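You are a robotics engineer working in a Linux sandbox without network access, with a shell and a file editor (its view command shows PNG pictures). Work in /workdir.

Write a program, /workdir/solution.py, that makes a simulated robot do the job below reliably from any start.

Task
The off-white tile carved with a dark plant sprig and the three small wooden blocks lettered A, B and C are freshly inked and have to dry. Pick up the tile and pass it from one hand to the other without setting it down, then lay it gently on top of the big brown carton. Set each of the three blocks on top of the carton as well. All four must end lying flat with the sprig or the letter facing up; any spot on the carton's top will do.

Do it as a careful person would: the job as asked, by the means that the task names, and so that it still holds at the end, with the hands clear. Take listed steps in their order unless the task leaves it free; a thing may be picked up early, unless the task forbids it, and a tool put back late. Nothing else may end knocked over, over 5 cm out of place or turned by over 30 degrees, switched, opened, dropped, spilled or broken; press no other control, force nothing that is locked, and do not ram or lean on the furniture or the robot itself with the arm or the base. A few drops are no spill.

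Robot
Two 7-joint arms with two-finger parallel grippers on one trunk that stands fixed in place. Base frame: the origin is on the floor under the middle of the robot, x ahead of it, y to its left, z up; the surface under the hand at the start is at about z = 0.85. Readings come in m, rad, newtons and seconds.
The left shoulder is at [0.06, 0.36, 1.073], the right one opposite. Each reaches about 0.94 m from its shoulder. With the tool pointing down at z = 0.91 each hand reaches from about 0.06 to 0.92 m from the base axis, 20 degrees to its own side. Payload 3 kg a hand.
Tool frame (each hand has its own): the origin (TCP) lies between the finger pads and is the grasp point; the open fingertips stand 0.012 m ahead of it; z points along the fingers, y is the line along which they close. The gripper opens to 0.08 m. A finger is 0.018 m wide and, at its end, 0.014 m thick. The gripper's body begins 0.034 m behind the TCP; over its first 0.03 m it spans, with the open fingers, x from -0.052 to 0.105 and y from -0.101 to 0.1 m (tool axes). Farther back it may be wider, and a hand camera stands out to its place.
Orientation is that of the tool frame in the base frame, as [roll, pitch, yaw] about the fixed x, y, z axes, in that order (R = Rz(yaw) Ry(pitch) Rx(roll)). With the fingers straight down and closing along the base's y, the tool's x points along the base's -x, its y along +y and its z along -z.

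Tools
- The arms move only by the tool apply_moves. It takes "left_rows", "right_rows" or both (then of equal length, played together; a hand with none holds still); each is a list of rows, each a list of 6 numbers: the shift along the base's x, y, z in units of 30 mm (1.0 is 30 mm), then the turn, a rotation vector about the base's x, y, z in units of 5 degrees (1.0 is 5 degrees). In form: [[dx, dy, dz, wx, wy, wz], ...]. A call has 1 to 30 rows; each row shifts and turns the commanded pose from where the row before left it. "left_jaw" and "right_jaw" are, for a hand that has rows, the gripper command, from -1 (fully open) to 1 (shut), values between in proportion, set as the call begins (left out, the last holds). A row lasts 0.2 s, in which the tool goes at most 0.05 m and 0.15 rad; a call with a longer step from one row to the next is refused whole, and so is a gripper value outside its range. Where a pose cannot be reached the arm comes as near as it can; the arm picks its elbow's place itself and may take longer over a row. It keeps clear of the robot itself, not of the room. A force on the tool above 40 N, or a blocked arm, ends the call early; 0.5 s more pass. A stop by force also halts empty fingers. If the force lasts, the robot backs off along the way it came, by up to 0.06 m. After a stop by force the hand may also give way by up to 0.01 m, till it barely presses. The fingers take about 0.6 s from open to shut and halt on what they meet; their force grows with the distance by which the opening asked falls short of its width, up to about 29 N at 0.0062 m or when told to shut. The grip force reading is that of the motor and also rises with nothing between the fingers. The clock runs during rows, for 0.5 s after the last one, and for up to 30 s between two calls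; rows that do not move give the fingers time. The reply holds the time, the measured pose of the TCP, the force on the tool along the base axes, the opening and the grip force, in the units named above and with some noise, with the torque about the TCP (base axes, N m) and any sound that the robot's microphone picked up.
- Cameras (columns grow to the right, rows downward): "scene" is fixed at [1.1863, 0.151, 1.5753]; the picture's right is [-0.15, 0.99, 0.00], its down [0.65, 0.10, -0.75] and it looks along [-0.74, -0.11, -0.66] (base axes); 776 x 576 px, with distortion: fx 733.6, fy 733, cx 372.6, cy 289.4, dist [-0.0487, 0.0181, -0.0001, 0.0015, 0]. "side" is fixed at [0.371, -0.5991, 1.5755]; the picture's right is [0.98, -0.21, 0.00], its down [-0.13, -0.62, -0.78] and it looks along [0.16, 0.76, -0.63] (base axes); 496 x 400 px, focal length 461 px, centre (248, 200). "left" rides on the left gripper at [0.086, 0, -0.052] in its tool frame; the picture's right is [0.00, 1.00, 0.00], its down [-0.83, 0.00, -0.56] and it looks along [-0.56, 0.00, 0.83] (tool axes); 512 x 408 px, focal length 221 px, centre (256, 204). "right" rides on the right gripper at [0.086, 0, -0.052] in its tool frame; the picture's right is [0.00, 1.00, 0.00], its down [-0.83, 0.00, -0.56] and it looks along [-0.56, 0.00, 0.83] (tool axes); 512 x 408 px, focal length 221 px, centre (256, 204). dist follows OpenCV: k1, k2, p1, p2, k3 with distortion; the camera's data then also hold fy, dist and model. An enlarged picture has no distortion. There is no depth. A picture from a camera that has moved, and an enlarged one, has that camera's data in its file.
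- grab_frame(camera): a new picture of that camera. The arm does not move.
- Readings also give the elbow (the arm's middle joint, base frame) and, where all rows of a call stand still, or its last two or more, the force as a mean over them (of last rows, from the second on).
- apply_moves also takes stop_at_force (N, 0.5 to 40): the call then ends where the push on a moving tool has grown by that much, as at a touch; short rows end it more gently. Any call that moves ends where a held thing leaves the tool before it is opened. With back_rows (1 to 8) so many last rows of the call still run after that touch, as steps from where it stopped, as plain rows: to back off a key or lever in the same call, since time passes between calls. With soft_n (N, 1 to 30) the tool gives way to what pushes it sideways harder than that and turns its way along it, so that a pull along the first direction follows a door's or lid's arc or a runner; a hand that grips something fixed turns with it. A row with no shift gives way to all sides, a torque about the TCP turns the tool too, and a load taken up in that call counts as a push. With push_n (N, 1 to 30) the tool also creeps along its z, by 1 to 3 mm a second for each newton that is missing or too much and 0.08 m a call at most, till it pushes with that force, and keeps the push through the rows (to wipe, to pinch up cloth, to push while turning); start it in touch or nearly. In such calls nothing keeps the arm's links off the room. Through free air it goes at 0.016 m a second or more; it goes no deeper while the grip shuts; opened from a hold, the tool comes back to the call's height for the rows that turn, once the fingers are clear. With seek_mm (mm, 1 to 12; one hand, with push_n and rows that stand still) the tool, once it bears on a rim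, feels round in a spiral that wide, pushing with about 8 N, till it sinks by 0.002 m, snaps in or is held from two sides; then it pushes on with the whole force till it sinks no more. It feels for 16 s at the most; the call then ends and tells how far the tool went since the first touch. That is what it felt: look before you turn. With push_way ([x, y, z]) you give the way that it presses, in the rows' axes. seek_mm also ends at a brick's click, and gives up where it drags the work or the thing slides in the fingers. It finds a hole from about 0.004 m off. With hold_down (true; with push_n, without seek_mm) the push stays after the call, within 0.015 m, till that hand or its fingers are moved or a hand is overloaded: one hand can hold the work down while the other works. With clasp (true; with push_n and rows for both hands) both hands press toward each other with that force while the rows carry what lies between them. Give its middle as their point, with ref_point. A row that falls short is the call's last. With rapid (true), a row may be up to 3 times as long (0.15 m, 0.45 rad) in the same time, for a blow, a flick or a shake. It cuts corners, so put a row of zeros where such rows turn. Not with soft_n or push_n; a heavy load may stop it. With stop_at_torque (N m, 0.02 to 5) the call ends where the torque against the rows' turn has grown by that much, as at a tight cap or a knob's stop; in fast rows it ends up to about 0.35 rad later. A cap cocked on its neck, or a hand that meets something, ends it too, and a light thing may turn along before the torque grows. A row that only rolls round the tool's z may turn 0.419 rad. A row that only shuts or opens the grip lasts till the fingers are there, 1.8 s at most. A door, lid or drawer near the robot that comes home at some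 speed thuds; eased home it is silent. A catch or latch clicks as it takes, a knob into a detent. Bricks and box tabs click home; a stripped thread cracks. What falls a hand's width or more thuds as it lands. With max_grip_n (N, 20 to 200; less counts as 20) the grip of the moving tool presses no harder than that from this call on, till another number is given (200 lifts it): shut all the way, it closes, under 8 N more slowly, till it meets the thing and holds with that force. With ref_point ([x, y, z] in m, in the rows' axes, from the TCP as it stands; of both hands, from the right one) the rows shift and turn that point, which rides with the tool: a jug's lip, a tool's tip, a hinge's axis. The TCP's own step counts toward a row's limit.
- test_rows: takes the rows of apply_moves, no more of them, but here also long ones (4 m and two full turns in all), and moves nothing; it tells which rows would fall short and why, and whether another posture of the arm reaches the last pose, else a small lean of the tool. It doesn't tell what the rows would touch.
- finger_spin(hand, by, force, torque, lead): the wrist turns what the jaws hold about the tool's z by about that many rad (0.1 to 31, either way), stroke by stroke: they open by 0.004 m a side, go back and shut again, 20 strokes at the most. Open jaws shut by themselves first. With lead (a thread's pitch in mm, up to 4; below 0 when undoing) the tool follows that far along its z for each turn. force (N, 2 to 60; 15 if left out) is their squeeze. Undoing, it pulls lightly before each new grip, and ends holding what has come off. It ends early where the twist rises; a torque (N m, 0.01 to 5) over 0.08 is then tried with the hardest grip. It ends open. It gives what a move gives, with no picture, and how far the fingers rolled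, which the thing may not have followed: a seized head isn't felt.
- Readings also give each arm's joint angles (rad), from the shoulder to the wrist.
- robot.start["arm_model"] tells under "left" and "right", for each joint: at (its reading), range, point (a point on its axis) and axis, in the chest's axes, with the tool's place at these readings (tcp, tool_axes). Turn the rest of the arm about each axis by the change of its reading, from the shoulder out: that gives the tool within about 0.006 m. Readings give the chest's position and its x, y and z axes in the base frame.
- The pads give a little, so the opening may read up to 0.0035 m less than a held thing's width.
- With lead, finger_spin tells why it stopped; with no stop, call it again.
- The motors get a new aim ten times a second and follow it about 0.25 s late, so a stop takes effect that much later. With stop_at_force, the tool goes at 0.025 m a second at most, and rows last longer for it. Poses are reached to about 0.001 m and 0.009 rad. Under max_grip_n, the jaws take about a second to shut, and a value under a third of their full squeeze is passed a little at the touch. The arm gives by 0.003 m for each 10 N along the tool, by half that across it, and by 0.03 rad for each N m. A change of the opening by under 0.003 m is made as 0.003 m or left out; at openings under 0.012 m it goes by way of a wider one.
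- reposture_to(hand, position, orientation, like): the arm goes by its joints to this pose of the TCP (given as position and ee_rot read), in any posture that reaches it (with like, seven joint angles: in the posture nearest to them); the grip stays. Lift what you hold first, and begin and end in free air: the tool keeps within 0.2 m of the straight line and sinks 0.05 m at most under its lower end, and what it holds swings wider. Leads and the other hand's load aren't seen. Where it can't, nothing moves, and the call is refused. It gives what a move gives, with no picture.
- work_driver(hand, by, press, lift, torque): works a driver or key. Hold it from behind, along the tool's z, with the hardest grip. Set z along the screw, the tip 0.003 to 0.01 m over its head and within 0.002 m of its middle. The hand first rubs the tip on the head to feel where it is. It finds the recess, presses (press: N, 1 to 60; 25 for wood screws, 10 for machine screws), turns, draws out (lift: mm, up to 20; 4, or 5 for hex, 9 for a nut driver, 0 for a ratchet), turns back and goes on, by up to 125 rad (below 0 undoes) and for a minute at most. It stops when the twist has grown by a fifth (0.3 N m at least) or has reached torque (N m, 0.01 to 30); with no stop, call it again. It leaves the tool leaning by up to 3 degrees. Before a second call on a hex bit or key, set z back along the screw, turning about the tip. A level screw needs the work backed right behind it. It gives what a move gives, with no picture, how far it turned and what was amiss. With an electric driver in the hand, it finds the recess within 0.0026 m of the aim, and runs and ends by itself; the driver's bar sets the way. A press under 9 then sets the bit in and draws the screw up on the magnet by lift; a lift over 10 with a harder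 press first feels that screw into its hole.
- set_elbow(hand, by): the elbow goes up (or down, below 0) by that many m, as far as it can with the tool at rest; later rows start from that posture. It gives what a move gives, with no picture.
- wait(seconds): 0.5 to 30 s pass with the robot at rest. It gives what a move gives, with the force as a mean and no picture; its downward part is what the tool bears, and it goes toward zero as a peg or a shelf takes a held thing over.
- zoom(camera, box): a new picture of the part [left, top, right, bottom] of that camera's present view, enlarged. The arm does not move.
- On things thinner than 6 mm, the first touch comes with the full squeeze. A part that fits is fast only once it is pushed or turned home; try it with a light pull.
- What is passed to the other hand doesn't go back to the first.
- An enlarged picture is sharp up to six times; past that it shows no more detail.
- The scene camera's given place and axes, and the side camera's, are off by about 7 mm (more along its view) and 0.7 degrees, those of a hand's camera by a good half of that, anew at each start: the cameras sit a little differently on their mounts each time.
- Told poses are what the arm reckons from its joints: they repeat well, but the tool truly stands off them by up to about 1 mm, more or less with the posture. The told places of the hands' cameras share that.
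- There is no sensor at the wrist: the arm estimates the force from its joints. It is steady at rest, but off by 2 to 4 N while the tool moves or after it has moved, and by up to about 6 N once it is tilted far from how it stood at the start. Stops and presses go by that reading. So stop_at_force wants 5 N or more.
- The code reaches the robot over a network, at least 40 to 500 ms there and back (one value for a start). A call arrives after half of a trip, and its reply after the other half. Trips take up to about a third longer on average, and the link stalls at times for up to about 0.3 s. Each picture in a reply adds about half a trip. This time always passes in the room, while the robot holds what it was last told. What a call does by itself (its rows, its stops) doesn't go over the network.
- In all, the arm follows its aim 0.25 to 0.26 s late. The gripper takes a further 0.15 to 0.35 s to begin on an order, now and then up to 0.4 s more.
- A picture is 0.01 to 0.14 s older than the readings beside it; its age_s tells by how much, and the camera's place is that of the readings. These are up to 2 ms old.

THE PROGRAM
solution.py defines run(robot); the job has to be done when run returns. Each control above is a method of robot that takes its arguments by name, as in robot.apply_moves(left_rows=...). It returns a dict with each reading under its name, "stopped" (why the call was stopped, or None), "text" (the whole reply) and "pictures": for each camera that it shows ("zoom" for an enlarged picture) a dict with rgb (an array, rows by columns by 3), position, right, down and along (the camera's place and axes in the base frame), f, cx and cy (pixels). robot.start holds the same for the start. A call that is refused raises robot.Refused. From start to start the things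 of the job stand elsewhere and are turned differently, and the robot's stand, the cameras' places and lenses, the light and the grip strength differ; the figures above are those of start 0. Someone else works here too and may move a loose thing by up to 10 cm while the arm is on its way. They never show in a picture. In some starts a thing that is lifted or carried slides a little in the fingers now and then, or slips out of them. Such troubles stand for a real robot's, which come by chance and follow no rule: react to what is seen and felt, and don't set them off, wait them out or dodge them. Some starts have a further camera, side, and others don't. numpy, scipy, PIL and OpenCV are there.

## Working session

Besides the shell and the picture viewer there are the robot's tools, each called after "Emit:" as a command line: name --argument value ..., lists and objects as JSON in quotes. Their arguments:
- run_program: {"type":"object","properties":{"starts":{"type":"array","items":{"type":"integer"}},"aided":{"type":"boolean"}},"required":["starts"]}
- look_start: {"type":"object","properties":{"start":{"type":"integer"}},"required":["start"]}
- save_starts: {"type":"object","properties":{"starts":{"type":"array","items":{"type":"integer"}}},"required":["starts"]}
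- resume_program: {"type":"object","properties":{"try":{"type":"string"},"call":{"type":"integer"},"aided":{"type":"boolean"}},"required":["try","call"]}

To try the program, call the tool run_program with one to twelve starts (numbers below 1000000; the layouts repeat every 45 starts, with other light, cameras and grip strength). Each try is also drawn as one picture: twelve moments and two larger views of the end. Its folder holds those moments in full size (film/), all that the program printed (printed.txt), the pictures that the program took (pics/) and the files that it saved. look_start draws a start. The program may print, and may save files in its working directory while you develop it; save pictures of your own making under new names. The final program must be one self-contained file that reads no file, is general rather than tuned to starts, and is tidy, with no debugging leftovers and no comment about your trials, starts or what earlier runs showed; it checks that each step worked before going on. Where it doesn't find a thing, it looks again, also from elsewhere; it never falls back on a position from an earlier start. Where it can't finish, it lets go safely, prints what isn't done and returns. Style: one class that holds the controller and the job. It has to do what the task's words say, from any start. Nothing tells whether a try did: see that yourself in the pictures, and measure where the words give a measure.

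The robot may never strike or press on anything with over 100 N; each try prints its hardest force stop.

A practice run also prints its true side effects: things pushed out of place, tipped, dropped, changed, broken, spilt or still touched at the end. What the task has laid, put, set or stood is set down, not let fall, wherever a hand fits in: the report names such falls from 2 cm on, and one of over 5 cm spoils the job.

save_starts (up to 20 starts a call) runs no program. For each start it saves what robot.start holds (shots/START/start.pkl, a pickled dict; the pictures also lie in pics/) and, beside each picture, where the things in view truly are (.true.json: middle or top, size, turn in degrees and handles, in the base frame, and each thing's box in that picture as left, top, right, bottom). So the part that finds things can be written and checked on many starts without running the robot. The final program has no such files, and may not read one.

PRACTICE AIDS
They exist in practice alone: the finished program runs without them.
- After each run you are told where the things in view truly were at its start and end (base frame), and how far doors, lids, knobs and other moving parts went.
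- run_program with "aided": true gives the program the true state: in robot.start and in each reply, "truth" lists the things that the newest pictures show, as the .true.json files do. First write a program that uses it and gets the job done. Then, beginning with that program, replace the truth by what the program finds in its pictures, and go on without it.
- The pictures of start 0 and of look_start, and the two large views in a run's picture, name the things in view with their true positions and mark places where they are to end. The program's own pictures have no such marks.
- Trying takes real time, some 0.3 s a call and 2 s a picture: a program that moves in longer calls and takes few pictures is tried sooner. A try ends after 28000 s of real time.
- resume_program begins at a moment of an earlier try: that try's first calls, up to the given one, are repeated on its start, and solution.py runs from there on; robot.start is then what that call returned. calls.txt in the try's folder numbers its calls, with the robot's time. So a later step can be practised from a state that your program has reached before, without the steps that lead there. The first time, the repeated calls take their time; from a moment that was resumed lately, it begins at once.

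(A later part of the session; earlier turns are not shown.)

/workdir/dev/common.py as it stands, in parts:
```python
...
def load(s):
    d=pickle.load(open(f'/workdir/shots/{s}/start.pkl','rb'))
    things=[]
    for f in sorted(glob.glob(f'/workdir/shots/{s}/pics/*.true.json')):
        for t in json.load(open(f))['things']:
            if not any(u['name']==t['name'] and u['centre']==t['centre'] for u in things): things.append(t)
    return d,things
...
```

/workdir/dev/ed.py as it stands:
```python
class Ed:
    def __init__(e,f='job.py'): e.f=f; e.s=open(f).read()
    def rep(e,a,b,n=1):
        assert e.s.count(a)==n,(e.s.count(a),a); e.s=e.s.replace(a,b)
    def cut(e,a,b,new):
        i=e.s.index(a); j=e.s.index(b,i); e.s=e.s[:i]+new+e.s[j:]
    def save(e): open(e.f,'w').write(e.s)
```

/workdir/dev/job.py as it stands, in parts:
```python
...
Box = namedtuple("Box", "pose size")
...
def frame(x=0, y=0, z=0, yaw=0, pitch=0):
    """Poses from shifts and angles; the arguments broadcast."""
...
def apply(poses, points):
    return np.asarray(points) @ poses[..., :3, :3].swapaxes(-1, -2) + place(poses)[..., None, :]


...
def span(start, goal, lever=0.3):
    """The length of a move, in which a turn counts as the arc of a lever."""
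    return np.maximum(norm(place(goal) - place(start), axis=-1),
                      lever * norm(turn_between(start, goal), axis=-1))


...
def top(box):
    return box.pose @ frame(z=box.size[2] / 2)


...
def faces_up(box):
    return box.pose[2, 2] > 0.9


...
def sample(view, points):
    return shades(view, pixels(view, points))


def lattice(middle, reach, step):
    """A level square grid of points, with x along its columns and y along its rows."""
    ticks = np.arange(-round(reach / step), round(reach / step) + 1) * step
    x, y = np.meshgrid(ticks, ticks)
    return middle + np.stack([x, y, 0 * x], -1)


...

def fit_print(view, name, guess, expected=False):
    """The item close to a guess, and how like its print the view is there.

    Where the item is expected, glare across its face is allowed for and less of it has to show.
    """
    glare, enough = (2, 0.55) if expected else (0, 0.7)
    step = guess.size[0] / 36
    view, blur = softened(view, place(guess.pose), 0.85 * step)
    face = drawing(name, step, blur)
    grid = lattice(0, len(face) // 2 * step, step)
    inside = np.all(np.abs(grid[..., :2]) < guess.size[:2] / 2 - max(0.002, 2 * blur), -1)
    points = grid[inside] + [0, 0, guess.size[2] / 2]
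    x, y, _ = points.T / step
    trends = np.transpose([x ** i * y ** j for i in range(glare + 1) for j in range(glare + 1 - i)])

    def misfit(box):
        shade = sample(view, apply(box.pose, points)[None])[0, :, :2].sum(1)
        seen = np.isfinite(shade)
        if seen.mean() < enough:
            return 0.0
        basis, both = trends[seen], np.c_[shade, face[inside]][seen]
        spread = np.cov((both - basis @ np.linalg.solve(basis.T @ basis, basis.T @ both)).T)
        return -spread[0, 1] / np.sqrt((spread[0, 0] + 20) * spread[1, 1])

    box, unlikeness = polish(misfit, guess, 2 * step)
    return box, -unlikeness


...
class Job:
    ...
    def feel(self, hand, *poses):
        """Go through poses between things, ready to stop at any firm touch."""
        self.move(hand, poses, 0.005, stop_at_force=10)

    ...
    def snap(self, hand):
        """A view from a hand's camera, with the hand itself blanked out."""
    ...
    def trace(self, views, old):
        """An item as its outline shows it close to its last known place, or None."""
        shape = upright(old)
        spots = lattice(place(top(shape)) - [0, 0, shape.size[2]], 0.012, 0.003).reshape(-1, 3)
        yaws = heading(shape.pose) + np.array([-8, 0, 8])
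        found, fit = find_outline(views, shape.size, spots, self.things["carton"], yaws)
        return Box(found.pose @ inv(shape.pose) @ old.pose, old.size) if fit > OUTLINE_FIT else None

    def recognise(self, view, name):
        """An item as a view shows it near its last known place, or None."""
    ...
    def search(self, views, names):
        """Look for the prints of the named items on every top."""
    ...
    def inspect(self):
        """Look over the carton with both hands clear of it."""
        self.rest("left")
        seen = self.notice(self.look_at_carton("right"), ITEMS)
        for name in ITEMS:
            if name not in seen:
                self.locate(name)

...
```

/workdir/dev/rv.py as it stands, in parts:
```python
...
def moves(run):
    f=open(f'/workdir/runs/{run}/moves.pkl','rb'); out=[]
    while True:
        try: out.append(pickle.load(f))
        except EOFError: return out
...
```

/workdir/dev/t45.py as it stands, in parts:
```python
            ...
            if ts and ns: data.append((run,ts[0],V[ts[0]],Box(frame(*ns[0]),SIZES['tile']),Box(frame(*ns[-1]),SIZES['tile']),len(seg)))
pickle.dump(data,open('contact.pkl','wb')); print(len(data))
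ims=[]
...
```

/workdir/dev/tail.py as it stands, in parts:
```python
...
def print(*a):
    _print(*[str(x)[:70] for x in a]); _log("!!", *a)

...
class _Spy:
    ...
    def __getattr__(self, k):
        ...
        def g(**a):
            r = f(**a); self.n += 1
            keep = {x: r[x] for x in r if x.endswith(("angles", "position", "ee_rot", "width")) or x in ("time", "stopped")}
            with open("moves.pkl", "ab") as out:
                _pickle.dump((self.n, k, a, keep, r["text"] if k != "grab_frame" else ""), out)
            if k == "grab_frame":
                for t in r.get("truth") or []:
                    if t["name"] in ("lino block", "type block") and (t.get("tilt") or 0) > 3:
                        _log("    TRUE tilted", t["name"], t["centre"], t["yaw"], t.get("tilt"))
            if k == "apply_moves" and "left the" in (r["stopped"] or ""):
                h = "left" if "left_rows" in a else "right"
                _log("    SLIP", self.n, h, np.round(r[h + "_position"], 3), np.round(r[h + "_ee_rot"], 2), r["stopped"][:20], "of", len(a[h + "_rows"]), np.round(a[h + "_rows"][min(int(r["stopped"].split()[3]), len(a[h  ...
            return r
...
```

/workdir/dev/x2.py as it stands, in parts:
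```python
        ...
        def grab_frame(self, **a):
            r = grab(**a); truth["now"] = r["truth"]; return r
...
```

```bash
cd /workdir/dev; cat t45.py; cat rv.py; cat > t46.py <<'E'
import pickle, numpy as np, job, re, inspect
from job import *
src=inspect.getsource(job.fit_print).replace("(2, 0.55)","(2, 0.15)")
exec(src.replace("def fit_print","def fp"), job.__dict__)
D=pickle.load(open('contact.pkl','rb'))
for run,call,view,b,a,n in D:
    pts=apply(top(b), lattice(0,0.04,0.004).reshape(-1,3)*[1,1.35,1])
    cov=np.isfinite(sample(view,pts[None])[0,:,0]).mean()
    box,l=job.fp(view,'tile',b,True)
    # displaced beliefs
    fl=[]
    for d in ((0.02,0),(0,0.02),(-0.02,0),(0,-0.02),(0.05,0.03)):
        bb=Box(frame(*d)@b.pose,b.size)
        x,ll=job.fp(view,'tile',bb,True); fl.append((round(ll,2),round(1000*span(x.pose,bb.pose,0.06))))
    print(run,call,n,'up' if faces_up(b) else 'DN',f'cov {cov:.2f} like {l:.2f} off {1000*span(box.pose,b.pose,0.06):.1f}',*[f'{p:.2f}/{q}' for p,q in fl])
E
python t46.py
```

```text
from rv import *
import re,glob,pickle
# contact views with the tile's believed pose (from the hover look before it)
data=[]
for d in sorted(glob.glob('/workdir/runs/027_start*')):
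    run=d.split('/')[-1]; V=views(run); ms={m[0]:m for m in moves(run)}; L=open(d+'/debug.txt').read().split('\n')
    for i,l in enumerate(L):
        if '] push []' in l:
            seg=[]
            for m in L[i+1:]:
                if '(call' in m or '!!' in m: break
                seg.append(m)
            ns=[re.search(r'notice tile \(([^)]*)\)',m) for m in seg]; ns=[[float(x) for x in n.group(1).split(',')] for n in ns if n]
            ts=[int(re.search(r'trace@(\d+)',m).group(1)) for m in seg if 'trace@' in m]
            if ts and ns: data.append((run,ts[0],V[ts[0]],Box(frame(*ns[0]),SIZES['tile']),Box(frame(*ns[-1]),SIZES['tile']),len(seg)))
pickle.dump(data,open('contact.pkl','wb')); print(len(data))
ims=[]
for run,n,v,t,_,_ in data[::5][:12]:
    im=np.nan_to_num(v.rgb).astype(np.uint8)[...,::-1].copy()
    for q in pixels(v,apply(t.pose,place(rim(t.size,0.01)))): cv2.circle(im,tuple(np.clip(np.rint(q),-999,999).astype(int).tolist()),3,(0,255,0),-1)
    cv2.putText(im,f'{run[-3:]} {n}',(4,400),0,0.8,(0,255,255),2); ims.append(cv2.resize(im,(320,255),interpolation=cv2.INTER_AREA))
while len(ims)%4: ims.append(0*ims[0])
cv2.imwrite('o.png',np.vstack([np.hstack(ims[i:i+4]) for i in range(0,len(ims),4)]))
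import pickle,glob,json,cv2,numpy as np,types
import job
from job import *
np.set_printoptions(precision=3,suppress=True,linewidth=200)
def moves(run):
    f=open(f'/workdir/runs/{run}/moves.pkl','rb'); out=[]
    while True:
        try: out.append(pickle.load(f))
        except EOFError: return out
def state(run,n):
    s=pickle.load(open(f'/workdir/runs/{run}/state_{n}.pkl','rb'))
    s['things']={k:Box(*v) for k,v in s['things'].items()}; s['trunk']=[Box(*b) for b in s['trunk']]; s['keep_out']=Box(*s['keep_out']); s['sheets']=[Box(*b) for b in s['sheets']]
    return s
def jobat(run,n):
    J=Job.__new__(Job); J.balked=set(); J.__dict__.update(state(run,n))
    J.readings=[m for m in moves(run) if m[0]<=n and 'left_position' in m[3]][-1][3]
    return J
def views(run):
    ms=moves(run); pics=[p for p in sorted(glob.glob(f'/workdir/runs/{run}/pics/*.png')) if '/000_' not in p]
    n0=min(int(p.split('_')[-1][:-4]) for p in glob.glob(f'/workdir/runs/{run}/state_*.pkl'))
    J=jobat(run,n0); out={}; pics=iter(pics)
    for n,k,a,keep,_ in ms:
        if 'left_position' in keep: J.readings=keep
        if k=='grab_frame':
            p=next(pics); h=a['camera']; assert h in p
            pic=json.load(open(p[:-3]+'json')); pic['rgb']=cv2.imread(p)[...,::-1].copy(); pic['position']=np.array(pic['position'])
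            J.robot=types.SimpleNamespace(grab_frame=lambda camera:{'pictures':{camera:pic}}); J.loads={}
            out[n]=J.snap(h)
    return out
def crops(rows,name='o.png',reach=0.05,side=200):
    ims=[]
    for row in rows:
        r=[]
        for v,pt,label,*boxes in row:
            c=pixels(v,np.array([pt]))[0]; h=reach*v.focal/norm(pt-place(v.pose)); k=side/2/h
            M=np.array([[k,0,side/2-k*c[0]],[0,k,side/2-k*c[1]]])
            im=cv2.warpAffine(np.nan_to_num(v.rgb),M,(side,side),flags=cv2.INTER_CUBIC).clip(0,255).astype(np.uint8)[...,::-1].copy()
            for b in boxes:
                for q in pixels(v,apply(b.pose,np.array(choices(*[[-.5,.5]]*3)).T*b.size)): cv2.circle(im,tuple(np.rint(M@[*q,1]).astype(int).tolist()),2,(0,255,0),-1)
            cv2.putText(im,str(label),(3,14),0,0.45,(0,255,255),1); r.append(im)
        ims.append(r)
    w=max(map(len,ims))
    cv2.imwrite(name,np.vstack([np.hstack(r+[np.zeros((side,side,3),np.uint8)]*(w-len(r))) for r in ims]))
027_start221 20 4 up cov 0.91 like 0.30 off 28.7 0.46/52 0.28/25 0.48/50 0.32/60 0.25/6
027_start221 28 4 up cov 0.95 like 0.90 off 1.5 0.91/21 0.91/19 0.90/19 0.90/21 0.48/22
027_start221 35 6 up cov 0.95 like 0.90 off 2.4 0.90/22 0.90/19 0.90/18 0.90/21 0.51/19
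027_start221 44 5 up cov 0.95 like 0.89 off 1.3 0.89/21 0.89/19 0.89/19 0.88/21 0.56/15
027_start221 80 4 up cov 0.93 like 0.90 off 0.6 0.90/20 0.89/20 0.90/20 0.90/20 0.08/16
027_start221 87 6 up cov 0.93 like 0.89 off 0.9 0.89/21 0.64/22 0.89/19 0.89/20 0.07/6
027_start221 97 5 up cov 0.94 like 0.90 off 1.9 0.90/21 0.90/21 0.90/19 0.90/19 0.08/4
027_start223 19 4 up cov 0.88 like 0.90 off 0.8 0.89/20 0.90/21 0.90/20 0.90/19 0.35/41
027_start223 26 7 up cov 0.88 like 0.90 off 1.1 0.89/20 0.90/21 0.90/20 0.90/19 0.36/40
027_start223 36 5 up cov 0.90 like 0.90 off 0.9 0.89/20 0.90/21 0.90/20 0.90/19 0.30/41
027_start223 74 4 up cov 0.84 like 0.88 off 1.1 0.88/19 0.88/21 0.17/27 0.54/26 0.34/15
027_start223 81 5 up cov 0.82 like 0.88 off 1.0 0.88/19 0.88/20 0.16/14 0.55/24 0.59/36
027_start225 19 4 up cov 0.91 like 0.89 off 1.5 0.89/21 0.89/19 0.88/19 0.89/21 0.20/14
027_start225 26 5 up cov 0.91 like 0.89 off 1.4 0.89/21 0.89/19 0.88/19 0.89/21 0.21/12
027_start225 34 4 up cov 0.92 like 0.89 off 1.5 0.89/21 0.89/19 0.88/19 0.89/21 0.55/6
027_start225 41 7 up cov 0.92 like 0.89 off 1.2 0.89/21 0.89/19 0.88/19 0.88/21 0.55/5
027_start225 50 5 up cov 0.92 like 0.89 off 1.2 0.89/21 0.55/25 0.89/19 0.89/21 0.52/5
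027_start225 84 4 up cov 0.72 like 0.92 off 1.4 0.92/21 0.91/20 0.91/19 0.92/20 0.71/21
027_start225 96 8 up cov 0.77 like 0.93 off 1.4 0.93/19 0.92/20 0.92/21 0.32/30 0.12/11
027_start225 105 5 up cov 0.78 like 0.93 off 0.9 0.93/19 0.93/20 0.93/21 0.93/21 0.14/13
027_start226 20 4 up cov 0.94 like 0.84 off 0.5 0.84/20 0.84/20 0.84/20 0.84/20 0.31/5
027_start226 27 6 up cov 0.94 like 0.84 off 0.6 0.84/20 0.84/20 0.84/20 0.84/20 0.30/5
027_start226 38 5 up cov 0.95 like 0.92 off 0.3 0.91/20 0.91/20 0.16/49 0.91/20 0.39/5
027_start226 72 4 up cov 0.94 like 0.84 off 0.3 0.84/19 0.57/23 0.74/66 0.84/20 0.64/31
027_start226 79 6 up cov 0.94 like 0.84 off 0.6 0.84/20 0.57/21 0.73/66 0.84/20 0.64/30
027_start226 88 5 up cov 0.93 like 0.83 off 0.6 0.82/19 0.83/20 0.09/21 0.83/20 0.63/19
027_start227 19 4 up cov 0.93 like 0.88 off 2.2 0.87/21 0.88/18 0.87/19 0.88/22 0.58/25
027_start227 26 6 up cov 0.93 like 0.88 off 1.7 0.87/20 0.88/18 0.87/20 0.88/22 0.57/24
027_start227 35 5 up cov 0.93 like 0.88 off 2.6 0.88/20 0.88/17 0.88/20 0.88/23 0.65/28
027_start227 72 4 up cov 0.96 like 0.91 off 1.6 0.91/20 0.91/22 0.91/20 0.90/18 0.54/42
027_start227 79 6 up cov 0.96 like 0.90 off 1.4 0.90/21 0.90/21 0.90/19 0.90/19 0.49/41
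027_start227 88 5 up cov 0.96 like 0.91 off 1.3 0.91/20 0.91/21 0.91/20 0.91/19 0.07/12
027_start228 21 4 up cov 0.92 like 0.87 off 2.3 0.87/18 0.13/18 0.87/22 0.87/19 0.61/9
027_start228 28 6 up cov 0.92 like 0.87 off 2.2 0.87/18 0.14/18 0.87/22 0.87/19 0.61/10
027_start228 63 4 up cov 0.93 like 0.92 off 1.0 0.92/21 0.91/21 0.03/15 0.92/19 0.40/31
027_start228 71 7 up cov 0.90 like 0.92 off 0.9 0.92/20 0.91/21 0.06/16 0.92/19 0.48/29
027_start228 80 5 up cov 0.90 like 0.92 off 1.1 0.92/21 0.91/21 0.38/94 0.92/19 0.52/31
027_start229 19 4 up cov 0.93 like 0.90 off 2.1 0.56/25 0.89/21 0.89/18 0.90/19 0.36/21
027_start229 26 5 up cov 0.92 like 0.89 off 2.7 0.89/22 0.89/21 0.89/18 0.89/19 0.21/14
027_start229 64 4 up cov 0.82 like 0.89 off 2.0 0.88/20 0.89/22 0.88/20 0.89/18 0.49/6
027_start229 71 5 up cov 0.82 like 0.88 off 1.8 0.88/20 0.88/22 0.88/20 0.88/18 0.50/8
027_start230 19 4 up cov 0.94 like 0.86 off 0.7 0.86/20 0.86/20 0.86/20 0.86/20 0.41/11
027_start230 26 7 up cov 0.94 like 0.86 off 1.1 0.86/21 0.86/20 0.86/19 0.86/20 0.41/11
027_start230 35 6 up cov 0.94 like 0.87 off 0.7 0.86/20 0.87/20 0.87/20 0.87/21 0.35/11
027_start230 44 5 up cov 0.94 like 0.87 off 0.7 0.86/21 0.87/20 0.87/20 0.87/20 0.40/15
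027_start230 80 6 up cov 0.68 like 0.94 off 0.6 0.94/20 0.52/23 0.94/20 0.94/21 -0.00/0
027_start230 87 6 up cov 0.68 like 0.93 off 0.5 0.94/20 0.92/20 0.93/20 0.94/20 -0.00/0
027_start230 96 5 up cov 0.67 like 0.94 off 0.7 0.94/20 0.53/26 0.93/20 0.94/20 -0.00/0
027_start231 19 4 up cov 0.89 like 0.91 off 0.6 0.26/27 0.91/20 0.92/20 0.91/20 0.65/7
027_start231 26 6 up cov 0.90 like 0.91 off 0.6 0.27/29 0.91/20 0.91/20 0.91/20 0.65/5
027_start231 63 6 up cov 0.51 like 0.86 off 4.6 0.14/9 0.11/5 0.45/12 0.33/17 -0.00/0
027_start231 70 6 up cov 0.55 like 0.88 off 4.0 0.16/12 0.10/5 0.44/12 0.21/15 -0.00/0
027_start231 79 5 up cov 0.54 like 0.86 off 4.9 0.13/9 0.15/4 0.41/15 0.26/27 -0.00/0
027_start232 19 4 up cov 0.95 like 0.89 off 2.4 0.89/22 0.52/28 0.89/18 0.89/21 0.36/15
027_start232 26 6 up cov 0.95 like 0.89 off 2.4 0.90/22 0.52/29 0.89/18 0.89/21 0.35/16
027_start232 35 5 up cov 0.95 like 0.89 off 3.1 0.89/23 0.53/29 0.89/17 0.89/21 0.38/20
027_start232 74 4 up cov 0.88 like 0.92 off 3.0 0.92/21 0.92/23 0.92/20 0.92/17 0.43/36
027_start232 81 6 up cov 0.88 like 0.92 off 3.2 0.92/21 0.92/23 0.92/19 0.92/17 0.59/36
027_start232 90 5 up cov 0.88 like 0.92 off 3.8 0.92/21 0.92/24 0.92/19 0.92/16 0.44/32
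```

```bash
cd /workdir/dev; cat > /tmp/e.py <<'E'
from ed import Ed
e=Ed()
e.rep('''seen = self.trace([self.snap(hand)], self.things["tile"])
            there''','''seen = self.recognise(self.snap(hand), "tile")
            there''')
e.rep('''    glare, enough = (2, 0.55) if expected else (0, 0.7)
''','''    glare, enough = (2, 0.45 if name == "tile" else 0.55) if expected else (0, 0.7)
''')
e.save()
E
PYTHONPATH=. python /tmp/e.py; cat tail.py; cat > t47.py <<'E'
from rv import *
import sys
for d in sorted(glob.glob('/workdir/runs/02[3-7]_start*')):
    run=d.split('/')[-1]
    try: ms=moves(run)
    except Exception: continue
    prev=None; out=[]
    for i,(n,k,a,keep,_) in enumerate(ms):
        if k=='apply_moves' and a.get('stop_at_force')==6:
            h='left' if 'left_rows' in a else 'right'
            rows=np.array(a[h+'_rows']); tot=rows[:,2].sum()*30
            p0=[m for m in ms[:i] if h+'_position' in m[3]][-1][3]
            dz=(keep[h+'_position'][2]-p0[h+'_position'][2])*1000
            out.append(f"{n}:{h[0]} {tot:.0f}/{dz:.0f} F{np.round(p0[h+'_ft_force'],0).astype(int).tolist()}>{np.round(keep[h+'_ft_force'],0).astype(int).tolist()}{'' if keep.get('stopped') else ' NOSTOP'}")
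    print(run[-3:],' | '.join(o.replace(', ',',') for o in out if abs(float(o.split()[1].split('/')[0])-float(o.split()[1].split('/')[1]))>13 or 'NOSTOP' in o), f'({len(out)})')
E
python t47.py
```

```text
# ---- DEBUG TAIL
_print = print
def _log(*a):
    with open('debug.txt', 'a') as f:
        _print(*a, file=f)
def _wrap(name):
    inner = getattr(Job, name)
    def outer(self, *a, **k):
        _log(f"[{self.readings['time']:.0f}] {name} {[x for x in a if isinstance(x, (str, float))]}")
        return inner(self, *a, **k)
    setattr(Job, name, outer)
for _n in "survey push_tile pick_tile hand_over lay_tile push_tile_in move_block set_block inspect locate examine push swing".split():
    _wrap(_n)
def _fmt(p):
    return f"({p[0,3]:.4f},{p[1,3]:.4f},{p[2,3]:.4f},{heading(p):.1f})"
_cmd = Job.command
def _command(self, hand, rows, opening=None, **o):
    try:
        return _cmd(self, hand, rows, opening, **o)
    finally:
        r = self.readings
        if "approached as far" in r["text"]:
            _log("    SHORT", hand, r["text"].split("approached as far")[1][:110].replace("\n", " "))
        if r["stopped"] or o or (opening is not None and len(rows) == 1):
            _log(f"    {hand} {o} open={opening} -> w={self.opening(hand):.4f} at {np.round(r[hand+'_position'],4)} F={np.round(r[hand+'_ft_force'],1)} stop={(r['stopped'] or '')[:70]}")
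Job.command = _command
_notice = Job.notice
def _n2(self, view, names):
    old = {n: self.things[n].pose for n in names}
    seen = _notice(self, view, names)
    _log("    notice " + "; ".join(f"{n} " + (f"{_fmt(self.things[n].pose)} d={1000*span(old[n], self.things[n].pose, 0.06):.0f} L={fit_print(view, n, self.things[n], True)[1]:.2f}" if n in seen else "unseen") for n in names))
    return seen
Job.notice = _n2
_trace = Job.trace
def _t2(self, views, old):
    r = _trace(self, views, old)
    fit = outline_fits(views, upright(r or old).pose[None], upright(old).size, self.things["carton"], 0)[0]
    _log(f"    trace@{self.robot.n} {'None' if r is None else round(1000 * span(r.pose, old.pose, 0.06))} fit={fit:.2f}")
    return r
Job.trace = _t2
_survey = Job.survey
def _s2(self):
    _survey(self)
    _log("    " + "; ".join(f"{n} {_fmt(b.pose)}" for n, b in self.things.items()))
Job.survey = _s2
_cc = Job.check_carton
def _c2(self, view):
    v = _cc(self, view)
    _log("    carton " + _fmt(self.things["carton"].pose))
    return v
Job.check_carton = _c2
def print(*a):
    _print(*[str(x)[:70] for x in a]); _log("!!", *a)

import pickle as _pickle
_snap = Job.snap
_truth = {}
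class _Spy:
    def __init__(self, robot): self._r = robot; self.start = robot.start; self.Refused = robot.Refused; self.n = 0
    def __getattr__(self, k):
        f = getattr(self._r, k)
        def g(**a):
            r = f(**a); self.n += 1
            keep = {x: r[x] for x in r if x.endswith(("angles", "position", "ee_rot", "width")) or x in ("time", "stopped")}
            with open("moves.pkl", "ab") as out:
                _pickle.dump((self.n, k, a, keep, r["text"] if k != "grab_frame" else ""), out)
            if k == "grab_frame":
                for t in r.get("truth") or []:
                    if t["name"] in ("lino block", "type block") and (t.get("tilt") or 0) > 3:
                        _log("    TRUE tilted", t["name"], t["centre"], t["yaw"], t.get("tilt"))
            if k == "apply_moves" and "left the" in (r["stopped"] or ""):
                h = "left" if "left_rows" in a else "right"
                _log("    SLIP", self.n, h, np.round(r[h + "_position"], 3), np.round(r[h + "_ee_rot"], 2), r["stopped"][:20], "of", len(a[h + "_rows"]), np.round(a[h + "_rows"][min(int(r["stopped"].split()[3]), len(a[h + "_rows"])) - 1], 2))
            return r
        return g
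_step = Job.step
def _step2(self):
    _pickle.dump({k: v for k, v in self.__dict__.items() if k not in ("robot", "readings")} | {"things": {k: tuple(v) for k, v in self.things.items()}, "trunk": [tuple(b) for b in self.trunk], "keep_out": tuple(self.keep_out), "sheets": [tuple(b) for b in self.sheets]}, open(f"state_{self.robot.n}.pkl", "wb"))
    _log(f"  (call {self.robot.n})")
    return _step(self)
Job.step = _step2
def run(robot):
    Job(_Spy(robot)).work()Traceback (most recent call last):
  File "/workdir/dev/t47.py", line 14, in <module>
    out.append(f"{n}:{h[0]} {tot:.0f}/{dz:.0f} F{np.round(p0[h+'_ft_force'],0).astype(int).tolist()}>{np.round(keep[h+'_ft_force'],0).astype(int).tolist()}{'' if keep.get('stopped') else ' NOSTOP'}")
                                                          ~~^^^^^^^^^^^^^^^
KeyError: 'left_ft_force'
```

```bash
cd /workdir/dev; python - <<'E'
from rv import *
ms=moves('027_start225')
for m in ms:
    if m[1]=='apply_moves' and m[2].get('stop_at_force')==6:
        print(m[4]); break
E
cat > t47.py <<'E'
from rv import *
import re
def F(t,h):
    m=re.search(h+r'_ft_force: (\[[^\]]*\])',t); return np.array(eval(m.group(1))) if m else np.zeros(3)
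for d in sorted(glob.glob('/workdir/runs/02[3-7]_start*')):
    run=d.split('/')[-1]
    try: ms=moves(run)
    except Exception: continue
    out=[];c=0
    for i,(n,k,a,keep,t) in enumerate(ms):
        if k=='apply_moves' and a.get('stop_at_force')==6:
            h='left' if 'left_rows' in a else 'right'; c+=1
            rows=np.array(a[h+'_rows']); tot=rows[:,2].sum()*30
            pm=[m for m in ms[:i] if m[1]!='grab_frame'][-1]; p0=pm[3]
            dz=(keep[h+'_position'][2]-p0[h+'_position'][2])*1000
            if abs(tot-dz)>13 or not keep.get('stopped'):
                out.append(f"{n}:{h[0]} {tot:.0f}/{dz:.0f} F{np.round(F(pm[4],h)).astype(int).tolist()}>{np.round(F(t,h)).astype(int).tolist()}{'' if keep.get('stopped') else ' NOSTOP'}".replace(', ',','))
    if out: print(run[-3:],' | '.join(out), f'({c})')
E
python t47.py
```

```text
time: 155.4
left_position: [0.6327, 0.0045, 1.0559]
left_ee_rot: [-1.566, 0.0, -3.068]
left_ft_force: [0.0, -0.7, 1.9]
left_wrist_torque: [-0.07, 0.3, -0.22]
left_grip_width: 0.0117
left_gripper_force: 40.2
left_joint angles: [0.497, 0.386, -0.222, 1.991, 1.894, 1.381, -0.815]
left_elbow: [0.239, 0.284, 1.335]
right_position: [0.6345, -0.1294, 1.3097]
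right_ee_rot: [-3.138, -0.002, -3.138]
right_ft_force: [1.0, -1.3, 1.5]
right_wrist_torque: [0.12, 0.1, 0.05]
right_grip_width: 0.0796
right_gripper_force: 0.0
right_joint angles: [-0.161, 0.408, 0.815, 1.007, -0.305, 1.838, 0.527]
right_elbow: [0.2449, -0.3289, 1.3409]
left joints allow a turn about the tool's z of: [2.793, -2.793]
chest position: [0.0001, 0.0001, 1.0732]
chest axes: [[1.0, 0.0, 0.0], [0.0, 1.0, 0.0], [0.0, 0.0, 1.0]]
stopped in row 10 (left hand): the force on the tool changed by as much as was asked; the commanded pose now lies on the row's line, as far along as the tool got
225 137:l -27/-3 F[0,0,0]>[1,1,3] | 138:l -24/-0 F[1,1,3]>[1,1,3] (6)
229 114:r -30/-2 F[-2,-1,11]>[-2,-1,2] | 115:r -29/0 F[-2,-1,2]>[-1,-2,1] (7)
```

```bash
cd /workdir/dev; python - <<'E'
from rv import *
import re
for run,ns,h in (('027_start225',range(133,141),'left'),('027_start229',range(110,118),'right')):
    for m in moves(run):
        if m[0] in ns and m[1]!='grab_frame':
            t=m[4]; g=lambda k:re.search(k+r': (\[[^\]]*\])',t).group(1)
            print(m[0],m[1][:5],{k:v for k,v in m[2].items() if 'rows' not in k},len(m[2].get(h+'_rows',[])),g(h+'_position'),g(h+'_ft_force'),g(h+'_joint angles'),(m[3]['stopped'] or '')[:30])
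E
grep -n -B3 -A6 "touch down" ../runs/027_start229/debug.txt | cut -c1-170
```

```text
133 apply {'left_jaw': 1.0} 1 [0.5156, 0.0931, 0.868] [0.6, 2.4, 1.0] [0.461, 0.274, 0.066, 2.304, -0.024, 0.564, -0.429] 
134 apply {} 5 [0.5151, 0.0935, 0.9472] [1.1, 2.1, 1.2] [0.452, 0.11, 0.077, 2.279, -0.009, 0.752, -0.436] 
135 apply {} 21 [0.6206, -0.1524, 1.1128] [-0.8, 0.7, 1.7] [0.674, 0.843, 0.159, 0.695, -0.122, 1.607, -0.798] 
136 apply {} 4 [0.6202, -0.1525, 1.0866] [0.4, 0.2, 0.1] [0.66, 0.789, 0.162, 0.857, -0.119, 1.499, -0.789] 
137 apply {'stop_at_force': 6} 15 [0.6205, -0.1529, 1.0835] [0.9, 0.7, 2.7] [0.658, 0.791, 0.164, 0.864, -0.119, 1.491, -0.789] stopped in row 5 (left hand): 
138 apply {'stop_at_force': 6} 13 [0.6203, -0.1531, 1.0833] [1.1, 1.0, 2.6] [0.658, 0.789, 0.164, 0.867, -0.119, 1.489, -0.789] stopped in row 4 (left hand): 
139 apply {} 5 [0.6195, -0.1527, 1.124] [-0.1, 0.9, 0.4] [0.702, 0.983, 0.159, 0.408, -0.136, 1.756, -0.806] 
140 repos {'hand': 'left', 'position': [0.5098130569174988, -0.14774875746086324, 1.1003955765952562], 'orientation': [-2.7570801334314314, 0.04518901018689081, 1.1980371745238891], 'like': [0.7260647755041189, 0.7497577566311745, 0.10771077206866189, 0.8521691473046036, 0.13312307219383862, 1.8717258314630285, -1.1167066028189654]} 0 [0.5099, -0.1475, 1.1006] [0.4, 2.2, 0.7] [0.684, 0.752, 0.19, 0.855, 0.086, 1.868, -1.1] 
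110 apply {} 5 [0.6232, 0.1599, 0.9479] [-1.4, -0.1, -0.8] [0.6, 0.862, 0.237, 1.096, -0.192, 1.208, -0.674] 
111 apply {} 26 [0.7693, -0.2256, 1.1131] [0.0, -2.1, 0.9] [0.08, 0.581, 0.162, 1.138, -0.093, 1.426, -1.864] 
112 apply {} 4 [0.7695, -0.2248, 1.0901] [-2.6, -0.9, 6.5] [0.079, 0.574, 0.162, 1.208, -0.096, 1.358, -1.859] 
113 apply {} 2 [0.7693, -0.2237, 1.0898] [-1.5, -0.8, 10.7] [0.077, 0.579, 0.164, 1.199, -0.091, 1.365, -1.859] 
114 apply {'stop_at_force': 6} 17 [0.7697, -0.2232, 1.0882] [-1.6, -1.3, 2.2] [0.079, 0.585, 0.164, 1.197, -0.094, 1.368, -1.855] stopped in row 5 (right hand):
115 apply {'stop_at_force': 6} 16 [0.7696, -0.2235, 1.0885] [-1.1, -1.5, 1.1] [0.077, 0.585, 0.166, 1.196, -0.094, 1.37, -1.864] stopped in row 4 (right hand):
116 apply {} 5 [0.7686, -0.2242, 1.1369] [-1.6, -0.8, -0.4] [0.086, 0.607, 0.169, 1.031, -0.094, 1.518, -1.869] 
117 apply {} 21 [0.4801, 0.0229, 0.9129] [-0.6, -2.6, -0.7] [0.431, 0.286, 0.311, 2.15, -0.133, 0.714, -0.744] 
79-[210] set_block ['right']
80-    right {'stop_at_force': 6} open=None -> w=0.0331 at [ 0.7697 -0.2232  1.0882] F=[-1.6 -1.3  2.2] stop=stopped in row 5 (right hand): the force on the tool changed 
81-    right {'stop_at_force': 6} open=None -> w=0.0331 at [ 0.7696 -0.2235  1.0885] F=[-1.1 -1.5  1.1] stop=stopped in row 4 (right hand): the force on the tool changed 
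82:!! Trouble: the right hand didn't touch down where expected
83-  (call 116)
84-[223] set_block ['right']
85-    right {'stop_at_force': 6} open=None -> w=0.0331 at [0.4808 0.0235 0.8695] F=[ 1.3 -1.3  2.1] stop=stopped in row 12 (right hand): the force on the tool changed by
86-    right {} open=0.055099999999999996 -> w=0.0554 at [0.4805 0.0227 0.8696] F=[ 0.8 -0.6  0.9] stop=
87-    notice A (0.4805,0.0231,0.8615,179.3) d=1 L=0.98
88-[236] survey []
```

```bash
cd /workdir/dev; sed -n '60,112p' ../runs/027_start229/debug.txt | cut -c1-230; echo; grep -n -B22 -A12 "touch down" ../runs/027_start225/debug.txt | cut -c1-230
```

```text
    right {'stop_at_force': 10} open=None -> w=0.0716 at [0.5288 0.0042 0.8666] F=[-1.4  0.2  2.3] stop=
    right {} open=0 -> w=0.0497 at [0.5288 0.0041 0.8665] F=[-1.4  0.3  2.4] stop=
[151] set_block ['right']
    right {'stop_at_force': 6} open=None -> w=0.0497 at [ 0.8013 -0.2652  1.0663] F=[-2.  -1.7  1.2] stop=stopped in row 14 (right hand): the force on the tool changed by as mu
    right {} open=0.0717 -> w=0.0716 at [ 0.8013 -0.2652  1.0662] F=[-1.5 -1.6 -0.3] stop=
    notice C (0.8012,-0.2648,1.0615,90.4) d=1 L=0.97
  (call 86)
[164] move_block []
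    notice B unseen; A (0.6228,0.1608,0.8615,176.3) d=4 L=0.98
!! Trouble: B doesn't show where it was
[173] survey []
[173] swing ['right']
    right {} open=0.08 -> w=0.0796 at [ 0.4425 -0.3175  1.3681] F=[ 0.5  0.3 -0.4] stop=
    carton (0.8423,-0.1839,0.9500,2.6); book (0.3981,-0.1816,0.8590,0.5); table (0.6204,0.0026,0.4250,0.0); tile (0.7818,-0.1226,1.0560,1.0); A (0.6224,0.1621,0.8615,176.0); B (0.5601,0.2290,0.8615,135.5); C (0.8004,-0.2654,1.0615
  (call 104)
[190] move_block []
    notice A (0.6225,0.1604,0.8615,176.2) d=2 L=0.98; B unseen
    right {'stop_at_force': 10} open=None -> w=0.0554 at [0.6233 0.1601 0.8684] F=[-1.2  0.4  2.1] stop=
    right {} open=0 -> w=0.0331 at [0.6233 0.1602 0.8684] F=[-1.4  0.4  1.9] stop=
[210] set_block ['right']
    right {'stop_at_force': 6} open=None -> w=0.0331 at [ 0.7697 -0.2232  1.0882] F=[-1.6 -1.3  2.2] stop=stopped in row 5 (right hand): the force on the tool changed by as muc
    right {'stop_at_force': 6} open=None -> w=0.0331 at [ 0.7696 -0.2235  1.0885] F=[-1.1 -1.5  1.1] stop=stopped in row 4 (right hand): the force on the tool changed by as muc
!! Trouble: the right hand didn't touch down where expected
  (call 116)
[223] set_block ['right']
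    right {'stop_at_force': 6} open=None -> w=0.0331 at [0.4808 0.0235 0.8695] F=[ 1.3 -1.3  2.1] stop=stopped in row 12 (right hand): the force on the tool changed by as mu
    right {} open=0.055099999999999996 -> w=0.0554 at [0.4805 0.0227 0.8696] F=[ 0.8 -0.6  0.9] stop=
    notice A (0.4805,0.0231,0.8615,179.3) d=1 L=0.98
[236] survey []
    carton (0.8424,-0.1837,0.9500,2.6); book (0.3987,-0.1827,0.8590,-0.0); table (0.6204,0.0026,0.4250,0.0); tile (0.7811,-0.1214,1.0560,1.1); A (0.4808,0.0252,0.8615,-180.0); B (0.5603,0.2290,0.8615,135.3); C (0.8005,-0.2654,1.06
  (call 133)
[250] move_block []
    notice A (0.5293,0.0082,0.8615,-179.9) d=51 L=0.98; B unseen
!! A has moved
  (call 135)
[262] move_block []
    notice A (0.5650,-0.0030,0.8615,-179.7) d=37 L=0.98; B (0.5597,0.2258,0.8615,136.2) d=3 L=0.95
!! A has moved
  (call 137)
[265] move_block []
    notice A (0.5653,-0.0032,0.8615,-179.7) d=0 L=0.98; B (0.5602,0.2254,0.8615,136.4) d=1 L=0.94
    right {'stop_at_force': 10} open=None -> w=0.0562 at [ 0.5649 -0.0033  0.8688] F=[ 1.3 -1.3  0.8] stop=
    right {} open=0 -> w=0.0331 at [ 0.5649 -0.0034  0.8686] F=[ 1.1 -1.4  1.2] stop=
[275] set_block ['right']
    right {'stop_at_force': 6} open=None -> w=0.0331 at [ 0.7684 -0.2229  1.068 ] F=[-2.   0.7  4.2] stop=stopped in row 13 (right hand): the force on the tool changed by as mu
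    right {} open=0.055099999999999996 -> w=0.0554 at [ 0.7683 -0.2229  1.0677] F=[-2.   0.7  1.5] stop=
    notice A unseen
[287] examine ['A']
  (call 151)
[290] move_block []
    notice B (0.5605,0.2276,0.8615,135.5) d=2 L=0.93
    right {'stop_at_force': 10} open=None -> w=0.0720 at [0.563  0.2251 0.8672] F=[-1.6 -0.8 -1. ] stop=
    right {} open=0 -> w=0.0497 at [0.563  0.2251 0.8672] F=[-1.7 -0.8 -1.2] stop=

90-    left {'stop_at_force': 10} open=None -> w=0.0437 at [ 0.6091 -0.0273  1.0652] F=[0.5 1.3 1.8] stop=
91-    trace@105 13 fit=0.68
92-    left {'stop_at_force': 10} open=None -> w=0.0437 at [ 0.6374 -0.0548  1.0649] F=[-0.9  1.   1.8] stop=
93-    notice tile (0.6871,-0.1017,1.0560,-133.5) d=2 L=0.94
94-  (call 108)
95-[217] move_block []
96-    notice C (0.4619,0.3001,0.8615,-128.9) d=3 L=0.97; A (0.6153,0.2155,0.8615,9.9) d=2 L=0.97; B unseen
97-    left {'stop_at_force': 10} open=None -> w=0.0558 at [0.4612 0.301  0.8668] F=[-0.8  1.1  2.3] stop=
98-    left {} open=0 -> w=0.0335 at [0.4611 0.3011 0.8669] F=[-0.8  1.   2.4] stop=
99-[232] set_block ['left']
100-    SLIP 116 left [0.521 0.072 1.122] [-3.14  0.    2.13] stopped in row 16 (l of 26 [ 0.33 -0.76 -0.04  0.    0.   -0.64]
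101-!! Trouble: C slipped out of the left hand
102-[239] survey []
103-    carton (0.7287,-0.1308,0.9500,-85.9); book (0.3981,-0.1354,0.8590,-0.1); table (0.6214,0.0451,0.4250,0.3); tile (0.6933,-0.1091,1.0560,-133.5); A (0.6145,0.2140,0.8615,9.4); B (0.6050,0.3218,0.8615,-59.2); C (0.5151,0.0897
104-  (call 128)
105-[254] move_block []
106-    notice C (0.5145,0.0920,0.8615,-145.6) d=2 L=0.97; A unseen; B unseen
107-    left {'stop_at_force': 10} open=None -> w=0.0562 at [0.5155 0.0931 0.868 ] F=[0.7 2.5 1.1] stop=
108-    left {} open=0 -> w=0.0331 at [0.5156 0.0931 0.868 ] F=[0.6 2.4 1. ] stop=
109-[272] set_block ['left']
110-    left {'stop_at_force': 6} open=None -> w=0.0328 at [ 0.6205 -0.1529  1.0835] F=[0.9 0.7 2.7] stop=stopped in row 5 (left hand): the force on the tool changed by as much
111-    left {'stop_at_force': 6} open=None -> w=0.0328 at [ 0.6203 -0.1531  1.0833] F=[1.1 1.  2.6] stop=stopped in row 4 (left hand): the force on the tool changed by as much
112:!! Trouble: the left hand didn't touch down where expected
113-    SHORT left  as the arm can: row 4 (row 4: the arm is stretched; short by 0.008 m and 0.0 rad) right_position: [0.4434, -0
114-  (call 139)
115-[284] set_block ['left']
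116-[284] swing ['left']
117-!! Trouble: C slipped out of the left hand
118-[291] survey []
119-[307] examine ['C']
120-[307] examine ['C']
121-[337] examine ['C']
122-    carton (0.7286,-0.1298,0.9500,-85.5); book (0.3980,-0.1354,0.8590,-0.2); table (0.6214,0.0451,0.4250,0.3); tile (0.6944,-0.1082,1.0560,-133.0); A (0.6149,0.2136,0.8615,9.7); B (0.6055,0.3213,0.8615,-59.4); C (0.3050,-0.074
123-  (call 169)
124-[385] move_block []
```

```bash
cd /workdir; sed -n '110,118p' runs/027_start229/calls.txt | cut -c1-120; sed -n '135,140p' runs/027_start225/calls.txt | cut -c1-120; cat > solution.py <<'E'
import numpy as np
from PIL import Image
def run(robot):
    r=robot.grab_frame(camera="scene")
    for t in r.get("truth") or []:
        if "block" in t["name"]: print({k:v for k,v in t.items() if k in("name","centre","yaw","tilt")})
    p=r["pictures"]["scene"]
    h="right" if r["right_position"][2]<r["left_position"][2] else "left"
    d=np.array(r[h+"_position"])-p["position"]
    u,v=[p["f"]*d@p[k]/(d@p["along"])+p[c] for k,c in(("right","cx"),("down","cy"))]
    z=robot.zoom(camera="scene",box=[int(u-90),int(v-70),int(u+90),int(v+70)])
    Image.fromarray(z["pictures"]["zoom"]["rgb"]).save("z.png")
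E
```

```text
110 210.5 s apply_moves
111 216.6 s apply_moves
112 218.0 s apply_moves
113 218.9 s apply_moves
114 220.5 s apply_moves
115 221.9 s apply_moves
116 223.4 s apply_moves
117 229.4 s apply_moves
118 230.8 s apply_moves
135 277.7 s apply_moves
136 279.2 s apply_moves
137 280.9 s apply_moves
138 282.4 s apply_moves
139 283.9 s apply_moves
140 287.1 s reposture_to
```

Emit:
resume_program --try "027_start229" --call 114 --aided true

```text
start 229: the program crashed; ended at 221 s after 1 calls; force stops 0; side effects: type a is still touched; picture: runs/028_start229/film.png
truly, at the start (base frame, m): lino block middle [0.377, 0.031, 0.856], turned -56.0 degrees; stock carton middle [0.844, -0.183, 0.95], turned -177.0 degrees; type block middle [0.623, 0.161, 0.862], turned 176.0 degrees; type block middle [0.561, 0.228, 0.862], turned 136.0 degrees; type block middle [0.529, 0.004, 0.862], turned 152.0 degrees; edition book middle [0.4, -0.18, 0.859], turned 0.0 degrees; etching paper middle [0.42, -0.16, 0.85], its own corners [[0.345, -0.255, 0.85], [0.495, -0.255, 0.85], [0.495, -0.065, 0.85], [0.345, -0.065, 0.85]], 100% lying open; etching paper middle [0.61, -0.16, 0.85], its own corners [[0.535, -0.255, 0.85], [0.685, -0.255, 0.85], [0.685, -0.065, 0.85], [0.535, -0.065, 0.85]], 100% lying open
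truly, at the end (base frame, m): lino block middle [0.785, -0.126, 1.055], turned 0.0 degrees; stock carton middle [0.844, -0.183, 0.95], turned -178.0 degrees; type block middle [0.77, -0.223, 1.082], turned -150.0 degrees; type block middle [0.561, 0.228, 0.862], turned 136.0 degrees; type block middle [0.802, -0.265, 1.061], turned 91.0 degrees; etching paper middle [0.61, -0.16, 0.85], its own corners [[0.535, -0.255, 0.85], [0.685, -0.255, 0.85], [0.685, -0.065, 0.85], [0.535, -0.065, 0.85]], 100% lying open; paper table etching paper drawer middle [0.62, -0.049, 0.753], slid to 0.0 (shut 0.0, open 0.381); press felt middle [0.792, 0.132, 0.851], its own corners [[0.666, 0.009, 0.851], [0.905, 0.005, 0.851], [0.912, 0.246, 0.851], [0.673, 0.251, 0.851]], 100% lying open; etching paper middle [0.42, -0.16, 0.85], its own corners [[0.345, -0.255, 0.85], [0.495, -0.255, 0.85], [0.495, -0.065, 0.85], [0.345, -0.065, 0.85]], 100% lying open; edition book middle [0.4, -0.18, 0.859], turned 0.0 degrees
truly, parts that move: paper table etching paper drawer slides from 0 (shut) to 381 (open) mm: 0 at the start, 0 to 0 on the way, 0 at the end; paper table blotters drawer slides from 0 (shut) to 381 (open) mm: 0 at the start, 0 to 0 on the way, 0 at the end; paper table white mounts drawer slides from 0 (shut) to 381 (open) mm: 0 at the start, 0 to 0 on the way, 0 at the end; paper table cream mounts drawer slides from 0 (shut) to 381 (open) mm: 0 at the start, 0 to 0 on the way, 0 at the end; easel ledge slides from 0 (shut) to 400 (open) mm: -0 at the start, -0 to -0 on the way, -0 at the end
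{'name': 'lino block', 'centre': [0.785, -0.126, 1.055], 'yaw': 0.0, 'tilt': 0}
{'name': 'type block', 'centre': [0.77, -0.223, 1.082], 'yaw': -150.0, 'tilt': 5}
{'name': 'type block', 'centre': [0.561, 0.228, 0.862], 'yaw': 136.0, 'tilt': 0}
{'name': 'type block', 'centre': [0.802, -0.265, 1.061], 'yaw': 91.0, 'tilt': 0}
Traceback (most recent call last):
  File "solution.py", line 8, in run
    h="right" if r["right_position"][2]<r["left_position"][2] else "left"
                 ~^^^^^^^^^^^^^^^^^^
KeyError: 'right_position'
```

Emit:
resume_program --try "027_start225" --call 137 --aided true

```text
start 225: the program crashed; ended at 281 s after 1 calls; force stops 0; side effects: type c is still touched; picture: runs/029_start225/film.png
truly, at the start (base frame, m): lino block middle [0.42, 0.078, 0.856], turned -144.0 degrees; stock carton middle [0.731, -0.126, 0.95], turned 94.0 degrees; type block middle [0.615, 0.217, 0.862], turned 10.0 degrees; type block middle [0.606, 0.325, 0.862], turned -59.0 degrees; type block middle [0.462, 0.301, 0.862], turned -128.0 degrees; etching paper middle [0.61, -0.11, 0.85], its own corners [[0.535, -0.205, 0.85], [0.685, -0.205, 0.85], [0.685, -0.015, 0.85], [0.535, -0.015, 0.85]], 100% lying open; etching paper middle [0.42, -0.11, 0.85], its own corners [[0.345, -0.205, 0.85], [0.495, -0.205, 0.85], [0.495, -0.015, 0.85], [0.345, -0.015, 0.85]], 100% lying open; edition book middle [0.4, -0.13, 0.859], turned 0.0 degrees
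truly, at the end (base frame, m): lino block middle [0.689, -0.101, 1.056], turned -135.0 degrees; stock carton middle [0.732, -0.126, 0.95], turned 94.0 degrees; type block middle [0.615, 0.217, 0.862], turned 10.0 degrees; type block middle [0.606, 0.325, 0.862], turned -59.0 degrees; type block middle [0.621, -0.152, 1.062], turned 180.0 degrees; etching paper middle [0.61, -0.11, 0.85], its own corners [[0.535, -0.206, 0.85], [0.685, -0.205, 0.85], [0.685, -0.015, 0.85], [0.535, -0.016, 0.85]], 100% lying open; etching paper middle [0.42, -0.11, 0.85], its own corners [[0.345, -0.205, 0.85], [0.495, -0.205, 0.85], [0.495, -0.015, 0.85], [0.345, -0.015, 0.85]], 100% lying open; edition book middle [0.4, -0.13, 0.859], turned 0.0 degrees; paper table etching paper drawer middle [0.62, 0.001, 0.753], slid to 0.0 (shut 0.0, open 0.381); press felt middle [0.792, 0.182, 0.851], its own corners [[0.666, 0.059, 0.851], [0.905, 0.055, 0.851], [0.912, 0.296, 0.851], [0.673, 0.301, 0.851]], 100% lying open; paper table blotters drawer middle [0.62, 0.001, 0.663], slid to 0.0 (shut 0.0, open 0.381)
truly, parts that move: easel ledge slides from 0 (shut) to 400 (open) mm: -0 at the start, -0 to -0 on the way, -0 at the end; paper table etching paper drawer slides from 0 (shut) to 381 (open) mm: 0 at the start, 0 to 0 on the way, 0 at the end; paper table blotters drawer slides from 0 (shut) to 381 (open) mm: 0 at the start, 0 to 0 on the way, 0 at the end
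{'name': 'lino block', 'centre': [0.689, -0.101, 1.056], 'yaw': -135.0, 'tilt': 0}
{'name': 'type block', 'centre': [0.615, 0.217, 0.862], 'yaw': 10.0, 'tilt': 0}
{'name': 'type block', 'centre': [0.606, 0.325, 0.862], 'yaw': -59.0, 'tilt': 0}
{'name': 'type block', 'centre': [0.621, -0.152, 1.062], 'yaw': 180.0, 'tilt': 0}
Traceback (most recent call last):
  File "solution.py", line 8, in run
    h="right" if r["right_position"][2]<r["left_position"][2] else "left"
                 ~^^^^^^^^^^^^^^^^^^
KeyError: 'right_position'
```

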